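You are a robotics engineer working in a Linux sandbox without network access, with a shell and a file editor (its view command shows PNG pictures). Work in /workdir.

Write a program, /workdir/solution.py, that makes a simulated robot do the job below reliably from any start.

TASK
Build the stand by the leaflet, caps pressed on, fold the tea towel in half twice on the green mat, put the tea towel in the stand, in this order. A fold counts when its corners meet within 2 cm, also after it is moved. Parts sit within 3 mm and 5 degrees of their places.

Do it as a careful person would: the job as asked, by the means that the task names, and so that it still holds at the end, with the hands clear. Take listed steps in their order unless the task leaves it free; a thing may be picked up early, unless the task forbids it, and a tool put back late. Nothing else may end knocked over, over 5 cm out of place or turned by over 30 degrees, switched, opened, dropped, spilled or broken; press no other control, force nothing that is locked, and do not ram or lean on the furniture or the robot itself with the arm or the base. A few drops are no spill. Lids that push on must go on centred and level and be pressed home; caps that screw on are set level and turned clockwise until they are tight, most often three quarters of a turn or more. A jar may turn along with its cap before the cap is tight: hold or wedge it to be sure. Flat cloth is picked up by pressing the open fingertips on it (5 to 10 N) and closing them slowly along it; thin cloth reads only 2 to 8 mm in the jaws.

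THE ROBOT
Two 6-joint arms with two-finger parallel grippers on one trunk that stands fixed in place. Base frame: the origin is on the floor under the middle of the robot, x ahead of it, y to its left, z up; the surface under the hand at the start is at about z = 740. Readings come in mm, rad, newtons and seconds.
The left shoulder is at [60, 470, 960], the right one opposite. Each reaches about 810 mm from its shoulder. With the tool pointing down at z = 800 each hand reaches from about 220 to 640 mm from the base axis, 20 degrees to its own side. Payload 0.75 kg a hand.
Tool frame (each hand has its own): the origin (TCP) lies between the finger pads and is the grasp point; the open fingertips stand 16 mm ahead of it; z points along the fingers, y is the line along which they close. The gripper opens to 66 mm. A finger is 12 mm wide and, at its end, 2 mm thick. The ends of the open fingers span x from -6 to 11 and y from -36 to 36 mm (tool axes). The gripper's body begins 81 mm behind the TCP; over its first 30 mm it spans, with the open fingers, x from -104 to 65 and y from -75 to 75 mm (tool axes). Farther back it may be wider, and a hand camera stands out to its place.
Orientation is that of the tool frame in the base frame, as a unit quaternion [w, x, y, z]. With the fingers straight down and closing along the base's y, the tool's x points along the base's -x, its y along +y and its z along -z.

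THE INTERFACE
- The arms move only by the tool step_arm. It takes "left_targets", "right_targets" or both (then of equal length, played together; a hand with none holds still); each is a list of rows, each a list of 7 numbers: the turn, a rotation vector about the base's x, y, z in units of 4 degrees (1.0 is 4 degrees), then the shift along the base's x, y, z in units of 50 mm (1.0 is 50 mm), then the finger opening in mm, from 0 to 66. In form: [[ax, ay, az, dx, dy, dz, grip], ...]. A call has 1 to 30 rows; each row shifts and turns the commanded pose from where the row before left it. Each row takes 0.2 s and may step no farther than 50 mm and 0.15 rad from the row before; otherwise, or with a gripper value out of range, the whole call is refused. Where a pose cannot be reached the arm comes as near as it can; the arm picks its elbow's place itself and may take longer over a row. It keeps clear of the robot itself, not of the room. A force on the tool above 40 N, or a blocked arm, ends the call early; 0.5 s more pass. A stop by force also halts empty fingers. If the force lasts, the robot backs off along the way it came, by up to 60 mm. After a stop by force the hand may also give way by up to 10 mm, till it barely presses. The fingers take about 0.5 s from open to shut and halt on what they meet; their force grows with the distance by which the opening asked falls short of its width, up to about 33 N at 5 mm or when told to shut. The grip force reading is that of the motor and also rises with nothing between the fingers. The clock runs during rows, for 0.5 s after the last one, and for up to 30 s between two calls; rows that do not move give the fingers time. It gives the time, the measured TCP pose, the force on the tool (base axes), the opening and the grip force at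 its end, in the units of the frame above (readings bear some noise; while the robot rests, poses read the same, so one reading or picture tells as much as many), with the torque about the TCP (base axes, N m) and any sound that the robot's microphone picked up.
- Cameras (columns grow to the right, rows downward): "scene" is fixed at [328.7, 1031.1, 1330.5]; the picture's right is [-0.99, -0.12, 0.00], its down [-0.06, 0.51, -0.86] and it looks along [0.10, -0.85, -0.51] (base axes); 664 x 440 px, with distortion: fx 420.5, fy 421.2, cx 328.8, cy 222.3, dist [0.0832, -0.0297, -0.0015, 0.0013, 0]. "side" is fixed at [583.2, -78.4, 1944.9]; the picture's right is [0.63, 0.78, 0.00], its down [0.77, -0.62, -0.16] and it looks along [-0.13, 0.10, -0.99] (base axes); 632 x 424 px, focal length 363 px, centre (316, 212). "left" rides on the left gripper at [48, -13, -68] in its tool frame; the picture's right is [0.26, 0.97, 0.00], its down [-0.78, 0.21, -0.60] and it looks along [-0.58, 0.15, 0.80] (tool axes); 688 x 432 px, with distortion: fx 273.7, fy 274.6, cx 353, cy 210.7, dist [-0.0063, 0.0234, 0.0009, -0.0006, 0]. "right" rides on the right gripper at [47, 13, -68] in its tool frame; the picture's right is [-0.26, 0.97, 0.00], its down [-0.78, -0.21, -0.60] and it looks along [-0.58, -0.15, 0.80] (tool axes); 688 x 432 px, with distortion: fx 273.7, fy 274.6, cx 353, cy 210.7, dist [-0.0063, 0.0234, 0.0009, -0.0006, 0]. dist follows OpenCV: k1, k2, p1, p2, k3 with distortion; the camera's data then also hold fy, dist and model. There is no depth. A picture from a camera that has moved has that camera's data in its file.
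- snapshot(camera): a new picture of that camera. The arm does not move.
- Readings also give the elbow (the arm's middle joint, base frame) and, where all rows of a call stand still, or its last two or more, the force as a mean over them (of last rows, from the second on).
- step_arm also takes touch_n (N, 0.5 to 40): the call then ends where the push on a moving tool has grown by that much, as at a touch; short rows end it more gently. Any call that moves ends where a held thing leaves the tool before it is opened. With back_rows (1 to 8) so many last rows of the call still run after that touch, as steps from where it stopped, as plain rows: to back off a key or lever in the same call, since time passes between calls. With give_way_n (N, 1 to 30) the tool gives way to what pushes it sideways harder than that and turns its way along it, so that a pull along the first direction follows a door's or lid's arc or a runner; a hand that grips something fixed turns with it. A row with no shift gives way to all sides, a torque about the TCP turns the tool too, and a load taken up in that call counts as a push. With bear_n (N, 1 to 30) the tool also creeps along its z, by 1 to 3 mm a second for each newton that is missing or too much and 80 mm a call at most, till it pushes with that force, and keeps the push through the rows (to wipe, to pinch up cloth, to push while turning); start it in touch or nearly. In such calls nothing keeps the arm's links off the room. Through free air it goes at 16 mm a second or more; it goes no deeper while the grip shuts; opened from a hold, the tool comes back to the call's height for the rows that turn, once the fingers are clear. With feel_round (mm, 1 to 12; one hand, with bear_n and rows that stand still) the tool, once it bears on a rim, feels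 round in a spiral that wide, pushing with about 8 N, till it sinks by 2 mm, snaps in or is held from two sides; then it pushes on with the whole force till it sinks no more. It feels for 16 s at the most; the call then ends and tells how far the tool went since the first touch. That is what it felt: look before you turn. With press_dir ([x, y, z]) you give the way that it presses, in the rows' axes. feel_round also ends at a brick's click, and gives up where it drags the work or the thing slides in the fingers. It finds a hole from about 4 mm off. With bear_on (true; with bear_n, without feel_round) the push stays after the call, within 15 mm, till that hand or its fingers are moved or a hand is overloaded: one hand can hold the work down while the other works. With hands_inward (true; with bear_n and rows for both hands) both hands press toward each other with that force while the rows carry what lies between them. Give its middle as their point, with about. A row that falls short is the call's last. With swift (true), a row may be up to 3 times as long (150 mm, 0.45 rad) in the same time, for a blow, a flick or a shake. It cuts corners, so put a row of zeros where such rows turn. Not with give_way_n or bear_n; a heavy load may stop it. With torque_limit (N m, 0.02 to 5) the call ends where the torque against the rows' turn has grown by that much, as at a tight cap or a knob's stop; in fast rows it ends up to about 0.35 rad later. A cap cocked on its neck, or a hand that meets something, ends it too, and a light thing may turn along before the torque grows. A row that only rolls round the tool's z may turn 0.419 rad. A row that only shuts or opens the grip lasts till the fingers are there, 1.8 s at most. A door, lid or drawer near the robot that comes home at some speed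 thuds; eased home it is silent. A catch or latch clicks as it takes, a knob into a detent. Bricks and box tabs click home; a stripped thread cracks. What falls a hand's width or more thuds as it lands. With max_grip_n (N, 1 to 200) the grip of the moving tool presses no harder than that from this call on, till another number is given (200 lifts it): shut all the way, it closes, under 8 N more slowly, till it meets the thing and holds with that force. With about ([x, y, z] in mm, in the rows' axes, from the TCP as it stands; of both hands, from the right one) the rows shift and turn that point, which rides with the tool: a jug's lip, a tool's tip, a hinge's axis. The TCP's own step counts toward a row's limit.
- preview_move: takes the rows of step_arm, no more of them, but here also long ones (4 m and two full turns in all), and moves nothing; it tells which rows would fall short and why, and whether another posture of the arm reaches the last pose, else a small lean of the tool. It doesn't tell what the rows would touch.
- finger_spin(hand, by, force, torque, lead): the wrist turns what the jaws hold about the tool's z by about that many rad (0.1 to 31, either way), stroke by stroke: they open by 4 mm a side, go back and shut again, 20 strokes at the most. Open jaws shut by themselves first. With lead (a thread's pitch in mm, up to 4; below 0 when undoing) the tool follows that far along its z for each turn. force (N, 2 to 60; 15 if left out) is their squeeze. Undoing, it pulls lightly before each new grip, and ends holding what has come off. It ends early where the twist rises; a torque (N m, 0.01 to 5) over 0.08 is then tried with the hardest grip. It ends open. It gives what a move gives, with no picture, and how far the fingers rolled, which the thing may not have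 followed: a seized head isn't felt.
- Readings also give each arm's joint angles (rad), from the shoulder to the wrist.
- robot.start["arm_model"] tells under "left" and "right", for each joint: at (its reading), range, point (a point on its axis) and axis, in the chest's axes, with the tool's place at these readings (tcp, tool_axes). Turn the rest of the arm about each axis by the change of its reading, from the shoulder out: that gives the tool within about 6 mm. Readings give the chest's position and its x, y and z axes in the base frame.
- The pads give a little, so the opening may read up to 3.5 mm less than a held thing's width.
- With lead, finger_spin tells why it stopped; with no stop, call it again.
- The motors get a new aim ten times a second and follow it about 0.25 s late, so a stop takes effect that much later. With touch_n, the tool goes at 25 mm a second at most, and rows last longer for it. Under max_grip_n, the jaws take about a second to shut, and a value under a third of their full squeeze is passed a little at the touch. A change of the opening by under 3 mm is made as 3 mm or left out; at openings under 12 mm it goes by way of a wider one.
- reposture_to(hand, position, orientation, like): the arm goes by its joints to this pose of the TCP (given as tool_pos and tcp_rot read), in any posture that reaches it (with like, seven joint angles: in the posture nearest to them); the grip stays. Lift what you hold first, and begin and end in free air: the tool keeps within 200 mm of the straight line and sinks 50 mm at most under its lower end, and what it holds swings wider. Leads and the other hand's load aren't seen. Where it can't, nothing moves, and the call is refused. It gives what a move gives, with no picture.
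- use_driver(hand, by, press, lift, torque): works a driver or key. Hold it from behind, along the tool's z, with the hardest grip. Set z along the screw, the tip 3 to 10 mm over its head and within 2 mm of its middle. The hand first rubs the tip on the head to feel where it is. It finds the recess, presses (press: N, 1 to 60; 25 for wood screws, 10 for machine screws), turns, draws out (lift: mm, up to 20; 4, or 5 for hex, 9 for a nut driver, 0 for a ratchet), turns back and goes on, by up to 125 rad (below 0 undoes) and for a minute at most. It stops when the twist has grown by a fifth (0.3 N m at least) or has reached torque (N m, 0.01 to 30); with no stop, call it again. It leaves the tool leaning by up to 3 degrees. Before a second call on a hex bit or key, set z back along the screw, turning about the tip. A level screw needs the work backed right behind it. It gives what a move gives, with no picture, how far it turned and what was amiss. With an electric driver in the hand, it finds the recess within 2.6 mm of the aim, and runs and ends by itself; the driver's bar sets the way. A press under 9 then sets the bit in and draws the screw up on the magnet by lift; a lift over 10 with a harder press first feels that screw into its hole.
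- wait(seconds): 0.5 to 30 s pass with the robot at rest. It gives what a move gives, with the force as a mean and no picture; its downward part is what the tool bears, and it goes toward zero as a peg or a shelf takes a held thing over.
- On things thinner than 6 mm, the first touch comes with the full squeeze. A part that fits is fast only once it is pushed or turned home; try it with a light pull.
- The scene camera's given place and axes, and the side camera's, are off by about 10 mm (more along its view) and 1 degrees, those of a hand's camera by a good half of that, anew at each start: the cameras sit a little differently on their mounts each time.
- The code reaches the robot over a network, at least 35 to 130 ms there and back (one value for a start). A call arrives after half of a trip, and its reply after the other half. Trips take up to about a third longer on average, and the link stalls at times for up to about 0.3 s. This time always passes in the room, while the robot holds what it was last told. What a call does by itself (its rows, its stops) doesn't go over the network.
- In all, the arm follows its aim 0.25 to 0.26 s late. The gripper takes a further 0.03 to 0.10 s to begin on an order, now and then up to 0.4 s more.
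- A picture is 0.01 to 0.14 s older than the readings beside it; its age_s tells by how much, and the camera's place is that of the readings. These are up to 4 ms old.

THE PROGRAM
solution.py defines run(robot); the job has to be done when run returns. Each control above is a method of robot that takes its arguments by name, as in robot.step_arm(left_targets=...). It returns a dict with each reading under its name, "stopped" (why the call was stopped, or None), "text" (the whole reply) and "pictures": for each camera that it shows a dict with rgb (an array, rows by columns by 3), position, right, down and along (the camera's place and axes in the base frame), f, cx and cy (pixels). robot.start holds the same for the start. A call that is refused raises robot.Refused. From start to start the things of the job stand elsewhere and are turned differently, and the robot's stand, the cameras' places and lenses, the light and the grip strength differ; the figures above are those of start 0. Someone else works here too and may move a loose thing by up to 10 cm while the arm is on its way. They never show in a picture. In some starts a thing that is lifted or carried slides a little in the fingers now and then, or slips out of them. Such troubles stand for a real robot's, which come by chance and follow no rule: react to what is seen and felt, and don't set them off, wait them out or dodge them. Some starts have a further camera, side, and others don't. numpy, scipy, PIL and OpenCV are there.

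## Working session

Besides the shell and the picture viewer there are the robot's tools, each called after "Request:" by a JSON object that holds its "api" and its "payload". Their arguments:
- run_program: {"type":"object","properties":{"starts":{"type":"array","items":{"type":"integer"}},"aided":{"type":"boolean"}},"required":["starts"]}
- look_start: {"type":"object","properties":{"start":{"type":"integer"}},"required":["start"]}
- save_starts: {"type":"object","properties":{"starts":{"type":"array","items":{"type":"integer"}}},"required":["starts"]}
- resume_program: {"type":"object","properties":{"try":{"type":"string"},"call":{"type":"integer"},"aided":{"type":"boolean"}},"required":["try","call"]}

Start 0 reads:
clock: 0.0
left_tool_pos: [323.1, 142.9, 1042.7]
left_tcp_rot: [-0.007, 0.002, 1.0, 0.009]
left_contact_force: [0.2, -0.5, 0.1]
left_moment: [0.01, -0.01, 0.03]
left_grip_width: 65.9
left_grasp_force: 0.0
left_joint angles: [0.894, 0.222, 0.0, 1.339, 0.002, 1.604, 0.888]
left_elbow: [138.0, 373.0, 1239.1]
right_tool_pos: [275.0, -89.0, 1069.3]
right_tcp_rot: [-0.005, -0.002, 1.0, -0.009]
right_contact_force: [0.0, 0.6, -0.3]
right_moment: [0.02, 0.05, 0.03]
right_grip_width: 65.9
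right_grasp_force: 0.1
right_joint angles: [1.058, 0.297, 0.0, 1.143, 0.0, 1.724, 1.052]
right_elbow: [131.1, -344.0, 1230.0]
chest position: [0.1, 0.1, 960.1]
chest axes: [[1.0, 0.0, 0.0], [0.0, 1.0, 0.0], [0.0, 0.0, 1.0]]
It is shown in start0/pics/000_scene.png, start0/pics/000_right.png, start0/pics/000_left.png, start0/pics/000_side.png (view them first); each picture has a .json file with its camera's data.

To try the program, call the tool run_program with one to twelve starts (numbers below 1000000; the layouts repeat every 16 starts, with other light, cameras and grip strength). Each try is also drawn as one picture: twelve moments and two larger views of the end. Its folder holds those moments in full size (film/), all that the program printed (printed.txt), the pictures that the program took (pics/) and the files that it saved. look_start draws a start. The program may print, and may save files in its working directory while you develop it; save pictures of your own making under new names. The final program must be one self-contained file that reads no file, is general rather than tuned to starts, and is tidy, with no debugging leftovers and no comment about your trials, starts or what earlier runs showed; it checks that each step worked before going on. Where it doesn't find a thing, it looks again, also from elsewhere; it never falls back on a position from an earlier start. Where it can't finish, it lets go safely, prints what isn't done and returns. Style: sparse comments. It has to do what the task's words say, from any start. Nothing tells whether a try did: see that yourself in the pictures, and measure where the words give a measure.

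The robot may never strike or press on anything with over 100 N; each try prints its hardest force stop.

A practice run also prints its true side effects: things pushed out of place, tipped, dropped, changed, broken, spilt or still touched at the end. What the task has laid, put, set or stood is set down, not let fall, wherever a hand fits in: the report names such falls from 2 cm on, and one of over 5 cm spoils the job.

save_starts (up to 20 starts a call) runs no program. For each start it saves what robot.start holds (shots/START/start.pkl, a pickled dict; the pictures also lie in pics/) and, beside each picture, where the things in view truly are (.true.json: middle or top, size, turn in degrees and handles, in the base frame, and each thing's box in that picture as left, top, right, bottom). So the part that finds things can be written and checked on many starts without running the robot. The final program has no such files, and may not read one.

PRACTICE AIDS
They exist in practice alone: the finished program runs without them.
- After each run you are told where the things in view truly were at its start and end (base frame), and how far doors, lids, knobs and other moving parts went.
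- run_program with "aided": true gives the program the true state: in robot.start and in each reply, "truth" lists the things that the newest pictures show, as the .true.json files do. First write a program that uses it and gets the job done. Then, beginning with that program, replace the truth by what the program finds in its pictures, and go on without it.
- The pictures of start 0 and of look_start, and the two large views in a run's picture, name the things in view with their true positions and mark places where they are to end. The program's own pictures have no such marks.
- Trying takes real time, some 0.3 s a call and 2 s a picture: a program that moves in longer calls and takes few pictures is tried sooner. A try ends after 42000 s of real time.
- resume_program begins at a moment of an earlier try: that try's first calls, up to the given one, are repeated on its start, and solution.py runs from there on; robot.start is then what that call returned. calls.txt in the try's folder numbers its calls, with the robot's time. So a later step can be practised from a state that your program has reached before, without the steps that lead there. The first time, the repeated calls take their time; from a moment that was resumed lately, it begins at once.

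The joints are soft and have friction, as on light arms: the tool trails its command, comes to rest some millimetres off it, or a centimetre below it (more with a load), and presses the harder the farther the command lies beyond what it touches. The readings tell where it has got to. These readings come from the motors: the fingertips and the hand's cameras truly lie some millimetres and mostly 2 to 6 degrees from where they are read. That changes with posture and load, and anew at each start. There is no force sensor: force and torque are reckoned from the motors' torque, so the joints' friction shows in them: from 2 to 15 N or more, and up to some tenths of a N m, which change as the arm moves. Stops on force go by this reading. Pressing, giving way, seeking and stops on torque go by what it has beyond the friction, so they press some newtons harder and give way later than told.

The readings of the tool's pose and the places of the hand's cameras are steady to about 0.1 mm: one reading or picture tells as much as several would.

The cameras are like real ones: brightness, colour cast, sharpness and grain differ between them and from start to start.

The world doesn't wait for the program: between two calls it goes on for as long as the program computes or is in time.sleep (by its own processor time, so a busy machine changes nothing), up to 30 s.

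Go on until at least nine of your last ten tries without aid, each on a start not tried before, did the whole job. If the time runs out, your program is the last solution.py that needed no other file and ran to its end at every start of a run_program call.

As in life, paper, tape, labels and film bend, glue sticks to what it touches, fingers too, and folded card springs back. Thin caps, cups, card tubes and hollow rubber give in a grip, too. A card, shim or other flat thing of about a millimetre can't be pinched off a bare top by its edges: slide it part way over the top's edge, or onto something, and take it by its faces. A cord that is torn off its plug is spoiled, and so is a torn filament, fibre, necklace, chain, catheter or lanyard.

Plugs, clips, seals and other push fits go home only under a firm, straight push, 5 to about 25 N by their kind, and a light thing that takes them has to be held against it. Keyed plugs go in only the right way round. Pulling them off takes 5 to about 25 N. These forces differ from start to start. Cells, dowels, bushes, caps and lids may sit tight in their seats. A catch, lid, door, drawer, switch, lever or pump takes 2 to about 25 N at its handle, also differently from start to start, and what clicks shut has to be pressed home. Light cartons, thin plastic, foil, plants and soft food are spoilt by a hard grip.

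```bash
cd /workdir; ls -laR . | head -50; cat start0/pics/*.json; nproc; free -g; python3 -c "import cv2, numpy, scipy; print(cv2.__version__, numpy.__version__, scipy.__version__)"; pip list 2>/dev/null
```

```text
.:
total 16
drwxr-xr-x  4 agent agent 4096 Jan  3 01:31 .
drwxr-xr-x 22 root  root  4096 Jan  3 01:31 ..
drwxr-xr-x  2 agent agent 4096 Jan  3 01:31 pics
drwxr-xr-x  3 agent agent 4096 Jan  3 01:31 start0

./pics:
total 8
drwxr-xr-x 2 agent agent 4096 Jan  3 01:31 .
drwxr-xr-x 4 agent agent 4096 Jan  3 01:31 ..

./start0:
total 12
drwxr-xr-x 3 agent agent 4096 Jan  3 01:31 .
drwxr-xr-x 4 agent agent 4096 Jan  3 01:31 ..
drwxr-xr-x 2 agent agent 4096 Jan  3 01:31 pics

./start0/pics:
total 1584
drwxr-xr-x 2 agent agent   4096 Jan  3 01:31 .
drwxr-xr-x 3 agent agent   4096 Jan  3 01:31 ..
-rw-r--r-- 1 agent agent    273 Jan  1  1970 000_left.json
-rw-r--r-- 1 agent agent 408163 Jan  1  1970 000_left.png
-rw-r--r-- 1 agent agent    277 Jan  1  1970 000_right.json
-rw-r--r-- 1 agent agent 338571 Jan  1  1970 000_right.png
-rw-r--r-- 1 agent agent    276 Jan  1  1970 000_scene.json
-rw-r--r-- 1 agent agent 414739 Jan  1  1970 000_scene.png
-rw-r--r-- 1 agent agent    195 Jan  1  1970 000_side.json
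-rw-r--r-- 1 agent agent 429186 Jan  1  1970 000_side.png
{"position": [275.5, 129.6, 1109.7], "right": [-0.2518, 0.9676, 0.0202], "down": [0.7855, 0.192, 0.5884], "along": [0.5655, 0.1641, -0.8083], "f": 273.7, "cx": 353.0, "cy": 210.7, "fy": 274.6, "dist": [-0.0063, 0.0234, 0.0009, -0.0006, 0], "model": "radial", "age_s": 0.05}{"position": [228.8, -74.6, 1137.3], "right": [0.2526, 0.9673, -0.0214], "down": [0.7834, -0.1915, 0.5913], "along": [0.5679, -0.1662, -0.8062], "f": 273.7, "cx": 353.0, "cy": 210.7, "fy": 274.6, "dist": [-0.0063, 0.0234, 0.0009, -0.0006, 0], "model": "radial", "age_s": 0.051}{"position": [328.7, 1031.1, 1330.5], "right": [-0.9933, -0.1153, 0.0], "down": [-0.0591, 0.5094, -0.8585], "along": [0.099, -0.8528, -0.5129], "f": 420.5, "cx": 328.8, "cy": 222.3, "fy": 421.2, "dist": [0.0832, -0.0297, -0.0015, 0.0013, 0], "model": "radial", "age_s": 0.074}{"position": [583.2, -78.4, 1944.9], "right": [0.6263, 0.7796, 0.0], "down": [0.7689, -0.6178, -0.1648], "along": [-0.1285, 0.1032, -0.9863], "f": 362.8, "cx": 316.0, "cy": 212.0, "age_s": 0.066}2
               total        used        free      shared  buff/cache   available
Mem:               3           0           3           0           0           3
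Swap:              0           0           0
4.12.0 2.3.5 1.16.1
```

View /workdir/start0/pics/000_scene.png

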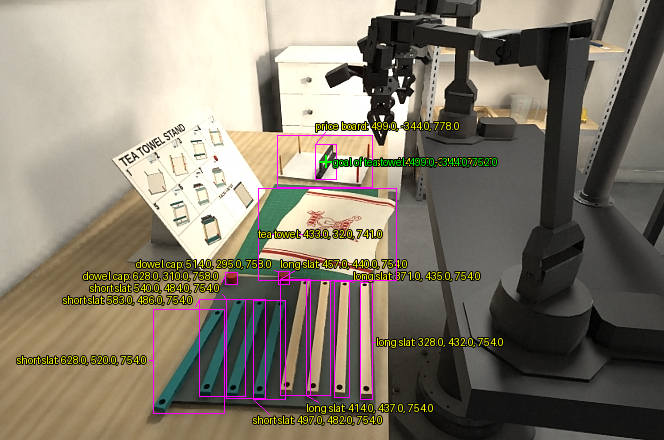

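View /workdir/start0/pics/000_right.png

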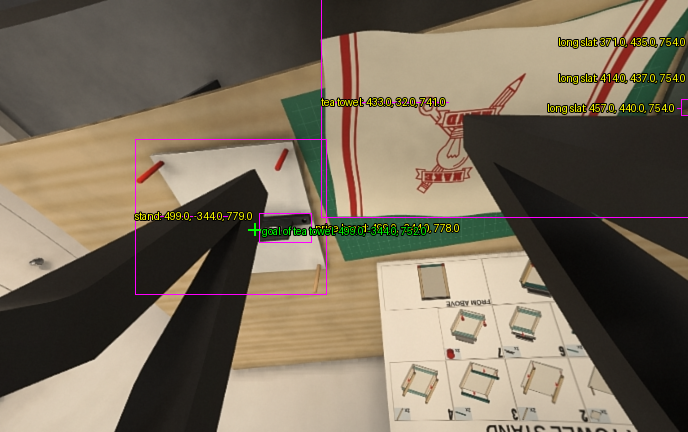

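View /workdir/start0/pics/000_left.png

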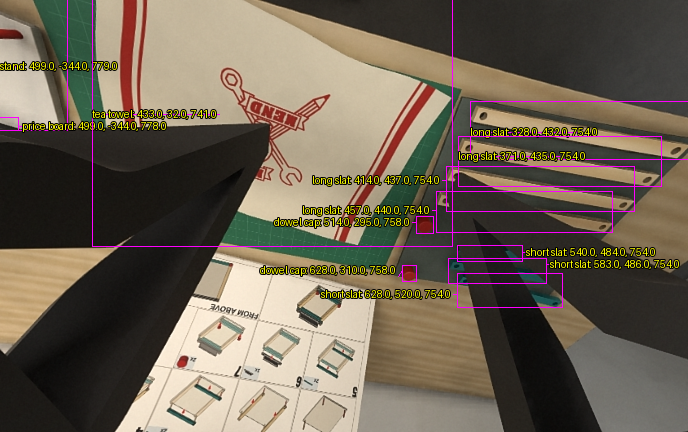

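View /workdir/start0/pics/000_side.png

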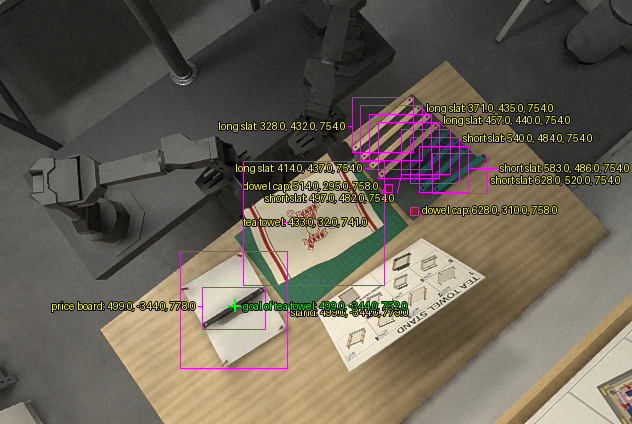

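Request:
{"api": "save_starts", "payload": {"starts": [0,1,2,3,4,5,6,7,8,9,10,11,12,13,14,15]}}

```text
shots/0: start.pkl, pics/000_scene.true.json, pics/000_right.true.json, pics/000_left.true.json, pics/000_side.true.json
shots/1: start.pkl, pics/000_scene.true.json, pics/000_right.true.json, pics/000_left.true.json, pics/000_side.true.json
shots/2: start.pkl, pics/000_scene.true.json, pics/000_right.true.json, pics/000_left.true.json, pics/000_side.true.json
shots/3: start.pkl, pics/000_scene.true.json, pics/000_right.true.json, pics/000_left.true.json, pics/000_side.true.json
shots/4: start.pkl, pics/000_scene.true.json, pics/000_right.true.json, pics/000_left.true.json, pics/000_side.true.json
shots/5: start.pkl, pics/000_scene.true.json, pics/000_right.true.json, pics/000_left.true.json, pics/000_side.true.json
shots/6: start.pkl, pics/000_scene.true.json, pics/000_right.true.json, pics/000_left.true.json, pics/000_side.true.json
shots/7: start.pkl, pics/000_scene.true.json, pics/000_right.true.json, pics/000_left.true.json, pics/000_side.true.json
shots/8: start.pkl, pics/000_scene.true.json, pics/000_right.true.json, pics/000_left.true.json, pics/000_side.true.json
shots/9: start.pkl, pics/000_scene.true.json, pics/000_right.true.json, pics/000_left.true.json, pics/000_side.true.json
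shots/10: start.pkl, pics/000_scene.true.json, pics/000_right.true.json, pics/000_left.true.json, pics/000_side.true.json
shots/11: start.pkl, pics/000_scene.true.json, pics/000_right.true.json, pics/000_left.true.json, pics/000_side.true.json
shots/12: start.pkl, pics/000_scene.true.json, pics/000_right.true.json, pics/000_left.true.json, pics/000_side.true.json
shots/13: start.pkl, pics/000_scene.true.json, pics/000_right.true.json, pics/000_left.true.json, pics/000_side.true.json
shots/14: start.pkl, pics/000_scene.true.json, pics/000_right.true.json, pics/000_left.true.json, pics/000_side.true.json
shots/15: start.pkl, pics/000_scene.true.json, pics/000_right.true.json, pics/000_left.true.json, pics/000_side.true.json
```

```bash
cd /workdir; ls shots/0 shots/0/pics; cat shots/0/pics/000_side.true.json; echo; python3 -c "
import pickle
d=pickle.load(open('shots/0/start.pkl','rb'))
for k,v in d.items():
    if k=='pictures':
        for c,p in v.items(): print(c,{a:(b if a!='rgb' else b.shape) for a,b in p.items()})
    else: print(k,':',v)
"
```

```text
shots/0:
pics
start.pkl

shots/0/pics:
000_left.json
000_left.png
000_left.true.json
000_right.json
000_right.png
000_right.true.json
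000_scene.json
000_scene.png
000_scene.true.json
000_side.json
000_side.png
000_side.true.json
{"time_s": 0.0, "things": [{"name": "stand", "centre": [499.0, -344.0, 779.0], "size": [226.0, 286.0, 79.0], "yaw": -98.0, "tilt": 0, "foot_top_z": [740.0, 819.0], "box": [180, 251, 287, 368]}, {"name": "long slat", "centre": [328.0, 432.0, 754.0], "size": [280.0, 18.0, 11.0], "yaw": -87.0, "tilt": 0, "foot_top_z": [749.0, 760.0], "box": [352, 97, 413, 152]}, {"name": "long slat", "centre": [371.0, 435.0, 754.0], "size": [280.0, 18.0, 11.0], "yaw": -87.0, "tilt": 0, "foot_top_z": [749.0, 760.0], "box": [360, 105, 422, 160]}, {"name": "long slat", "centre": [414.0, 437.0, 754.0], "size": [280.0, 18.0, 11.0], "yaw": -87.0, "tilt": 0, "foot_top_z": [749.0, 760.0], "box": [369, 114, 431, 169]}, {"name": "long slat", "centre": [457.0, 440.0, 754.0], "size": [280.0, 18.0, 11.0], "yaw": -87.0, "tilt": 0, "foot_top_z": [749.0, 760.0], "box": [378, 122, 439, 178]}, {"name": "short slat", "centre": [497.0, 482.0, 754.0], "size": [220.0, 18.0, 11.0], "yaw": -87.0, "tilt": 0, "foot_top_z": [749.0, 760.0], "box": [401, 129, 450, 174]}, {"name": "short slat", "centre": [540.0, 484.0, 754.0], "size": [220.0, 18.0, 11.0], "yaw": -87.0, "tilt": 0, "foot_top_z": [749.0, 760.0], "box": [410, 137, 459, 183]}, {"name": "short slat", "centre": [583.0, 486.0, 754.0], "size": [220.0, 18.0, 11.0], "yaw": -87.0, "tilt": 0, "foot_top_z": [749.0, 760.0], "box": [419, 146, 468, 192]}, {"name": "short slat", "centre": [628.0, 520.0, 754.0], "size": [220.0, 18.0, 11.0], "yaw": 86.0, "tilt": 0, "foot_top_z": [749.0, 760.0], "box": [432, 153, 487, 193]}, {"name": "price board", "centre": [499.0, -344.0, 778.0], "size": [220.0, 18.0, 53.0], "yaw": -98.0, "tilt": 0, "foot_top_z": [752.0, 805.0], "box": [202, 287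, 265, 329]}, {"name": "dowel cap", "centre": [514.0, 295.0, 758.0], "size": [24.0, 24.0, 19.0], "yaw": -160.0, "tilt": 0, "foot_top_z": [749.0, 768.0], "box": [385, 184, 392, 192]}, {"name": "dowel cap", "centre": [628.0, 310.0, 758.0], "size": [24.0, 24.0, 19.0], "yaw": -46.0, "tilt": 0, "foot_top_z": [749.0, 768.0], "box": [410, 207, 418, 215]}, {"name": "tea towel", "centre": [433.0, 32.0, 741.0], "corners": [[262.0, -134.0, 733.0], [532.0, -190.0, 741.0], [599.0, 205.0, 741.0], [327.0, 261.0, 741.0]], "top_z": 742.0, "own_corners": [[327.0, 261.0, 741.0], [262.0, -134.0, 733.0], [532.0, -190.0, 741.0], [599.0, 205.0, 741.0]], "lies_open": 1.0, "box": [243, 161, 384, 285]}, {"name": "green mat", "top": [485.0, 30.0, 740.0], "size": [480.0, 340.0], "yaw": -90.0}, {"name": "stand", "top": [499.0, -344.0, 752.0], "size": [180.0, 240.0], "yaw": -98.0}]}
stopped : None
text : clock: 0.0
left_tool_pos: [323.1, 142.9, 1042.7]
left_tcp_rot: [-0.007, 0.002, 1.0, 0.009]
left_contact_force: [0.2, -0.5, 0.1]
left_moment: [0.01, -0.01, 0.03]
left_grip_width: 65.9
left_grasp_force: 0.0
left_joint angles: [0.894, 0.222, 0.0, 1.339, 0.002, 1.604, 0.888]
left_elbow: [138.0, 373.0, 1239.1]
right_tool_pos: [275.0, -89.0, 1069.3]
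right_tcp_rot: [-0.005, -0.002, 1.0, -0.009]
right_contact_force: [0.0, 0.6, -0.3]
right_moment: [0.02, 0.05, 0.03]
right_grip_width: 65.9
right_grasp_force: 0.1
right_joint angles: [1.058, 0.297, 0.0, 1.143, 0.0, 1.724, 1.052]
right_elbow: [131.1, -344.0, 1230.0]
chest position: [0.1, 0.1, 960.1]
chest axes: [[1.0, 0.0, 0.0], [0.0, 1.0, 0.0], [0.0, 0.0, 1.0]]
clock : 0.0
left_tool_pos : [323.1, 142.9, 1042.7]
left_tcp_rot : [-0.007, 0.002, 1.0, 0.009]
left_contact_force : [0.2, -0.5, 0.1]
left_moment : [0.01, -0.01, 0.03]
left_grip_width : 65.9
left_grasp_force : 0.0
left_joint angles : [0.894, 0.222, 0.0, 1.339, 0.002, 1.604, 0.888]
left_elbow : [138.0, 373.0, 1239.1]
right_tool_pos : [275.0, -89.0, 1069.3]
right_tcp_rot : [-0.005, -0.002, 1.0, -0.009]
right_contact_force : [0.0, 0.6, -0.3]
right_moment : [0.02, 0.05, 0.03]
right_grip_width : 65.9
right_grasp_force : 0.1
right_joint angles : [1.058, 0.297, 0.0, 1.143, 0.0, 1.724, 1.052]
right_elbow : [131.1, -344.0, 1230.0]
chest position : [0.1, 0.1, 960.1]
chest axes : [[1.0, 0.0, 0.0], [0.0, 1.0, 0.0], [0.0, 0.0, 1.0]]
scene {'position': array([ 328.7, 1031.1, 1330.5]), 'right': array([-0.9933, -0.1153,  0.    ]), 'down': array([-0.0591,  0.5094, -0.8585]), 'along': array([ 0.099 , -0.8528, -0.5129]), 'f': 420.5, 'cx': 328.8, 'cy': 222.3, 'fy': 421.2, 'dist': array([ 0.0832, -0.0297, -0.0015,  0.0013,  0.    ]), 'model': 'radial', 'age_s': 0.074, 'rgb': (440, 664, 3)}
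right {'position': array([ 228.8,  -74.6, 1137.3]), 'right': array([ 0.2526,  0.9673, -0.0214]), 'down': array([ 0.7834, -0.1915,  0.5913]), 'along': array([ 0.5679, -0.1662, -0.8062]), 'f': 273.7, 'cx': 353.0, 'cy': 210.7, 'fy': 274.6, 'dist': array([-0.0063,  0.0234,  0.0009, -0.0006,  0.    ]), 'model': 'radial', 'age_s': 0.051, 'rgb': (432, 688, 3)}
left {'position': array([ 275.5,  129.6, 1109.7]), 'right': array([-0.2518,  0.9676,  0.0202]), 'down': array([0.7855, 0.192 , 0.5884]), 'along': array([ 0.5655,  0.1641, -0.8083]), 'f': 273.7, 'cx': 353.0, 'cy': 210.7, 'fy': 274.6, 'dist': array([-0.0063,  0.0234,  0.0009, -0.0006,  0.    ]), 'model': 'radial', 'age_s': 0.05, 'rgb': (432, 688, 3)}
side {'position': array([ 583.2,  -78.4, 1944.9]), 'right': array([0.6263, 0.7796, 0.    ]), 'down': array([ 0.7689, -0.6178, -0.1648]), 'along': array([-0.1285,  0.1032, -0.9863]), 'f': 362.8, 'cx': 316.0, 'cy': 212.0, 'age_s': 0.066, 'rgb': (424, 632, 3)}
arm_model : {'left': {'at': [0.89308, 0.22235, 0.0, 1.33849, 0.00105, 1.60326, 0.88837], 'range': [[-3.05433, 3.05433], [-1.81514, 1.22173], [0.0, 0.0], [0.03491, 3.10669], [-3.05433, 3.05433], [-1.8326, 2.19911], [-3.05433, 3.05433]], 'point': [[60.0, 470.0, -48.0], [60.0, 470.0, 0.0], [60.0, 470.0, 0.0], [137.9, 373.2, 279.5], [263.3, 217.4, 281.5], [326.0, 139.5, 282.4], [324.4, 141.3, 177.7]], 'axis': [[0.0, 0.0, -1.0], [0.7791, 0.627, 0.0], [0.0, 0.0, 0.0], [0.7791, 0.627, 0.0], [-0.6269, 0.779, -0.0099], [0.7791, 0.6269, -0.0011], [0.015, -0.0169, 0.9997]], 'slides': [False, False, False, False, False, False, False], 'tcp': [323.1, 142.9, 82.7], 'tool_axes': [[-0.9999, 0.0038, 0.0143], [0.0041, 0.9999, 0.0168], [-0.0142, 0.0169, -0.9998]]}, 'right': {'at': [1.05697, 0.29583, 0.0, 1.14302, 0.00087, 1.72508, 1.05296], 'range':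 [[-3.05433, 3.05433], [-1.81514, 1.22173], [0.0, 0.0], [0.03491, 3.10669], [-3.05433, 3.05433], [-1.8326, 2.19911], [-3.05433, 3.05433]], 'point': [[60.0, -470.0, -48.1], [60.0, -470.0, 0.0], [60.0, -470.0, 0.0], [131.0, -344.2, 269.6], [228.4, -171.5, 295.9], [277.1, -85.2, 309.0], [275.9, -87.2, 204.3]], 'axis': [[0.0, 0.0, 1.0], [-0.8709, 0.4915, 0.0], [0.0, 0.0, 0.0], [-0.8709, 0.4915, 0.0], [0.4872, 0.8633, 0.1315], [-0.871, 0.4914, 0.0008], [-0.0117, -0.0191, -0.9998]], 'slides': [False, False, False, False, False, False, False], 'tcp': [274.9, -89.0, 109.4], 'tool_axes': [[-0.9999, -0.0032, 0.011], [-0.0034, 0.9998, -0.019], [-0.0109, -0.0191, -0.9998]]}}
```

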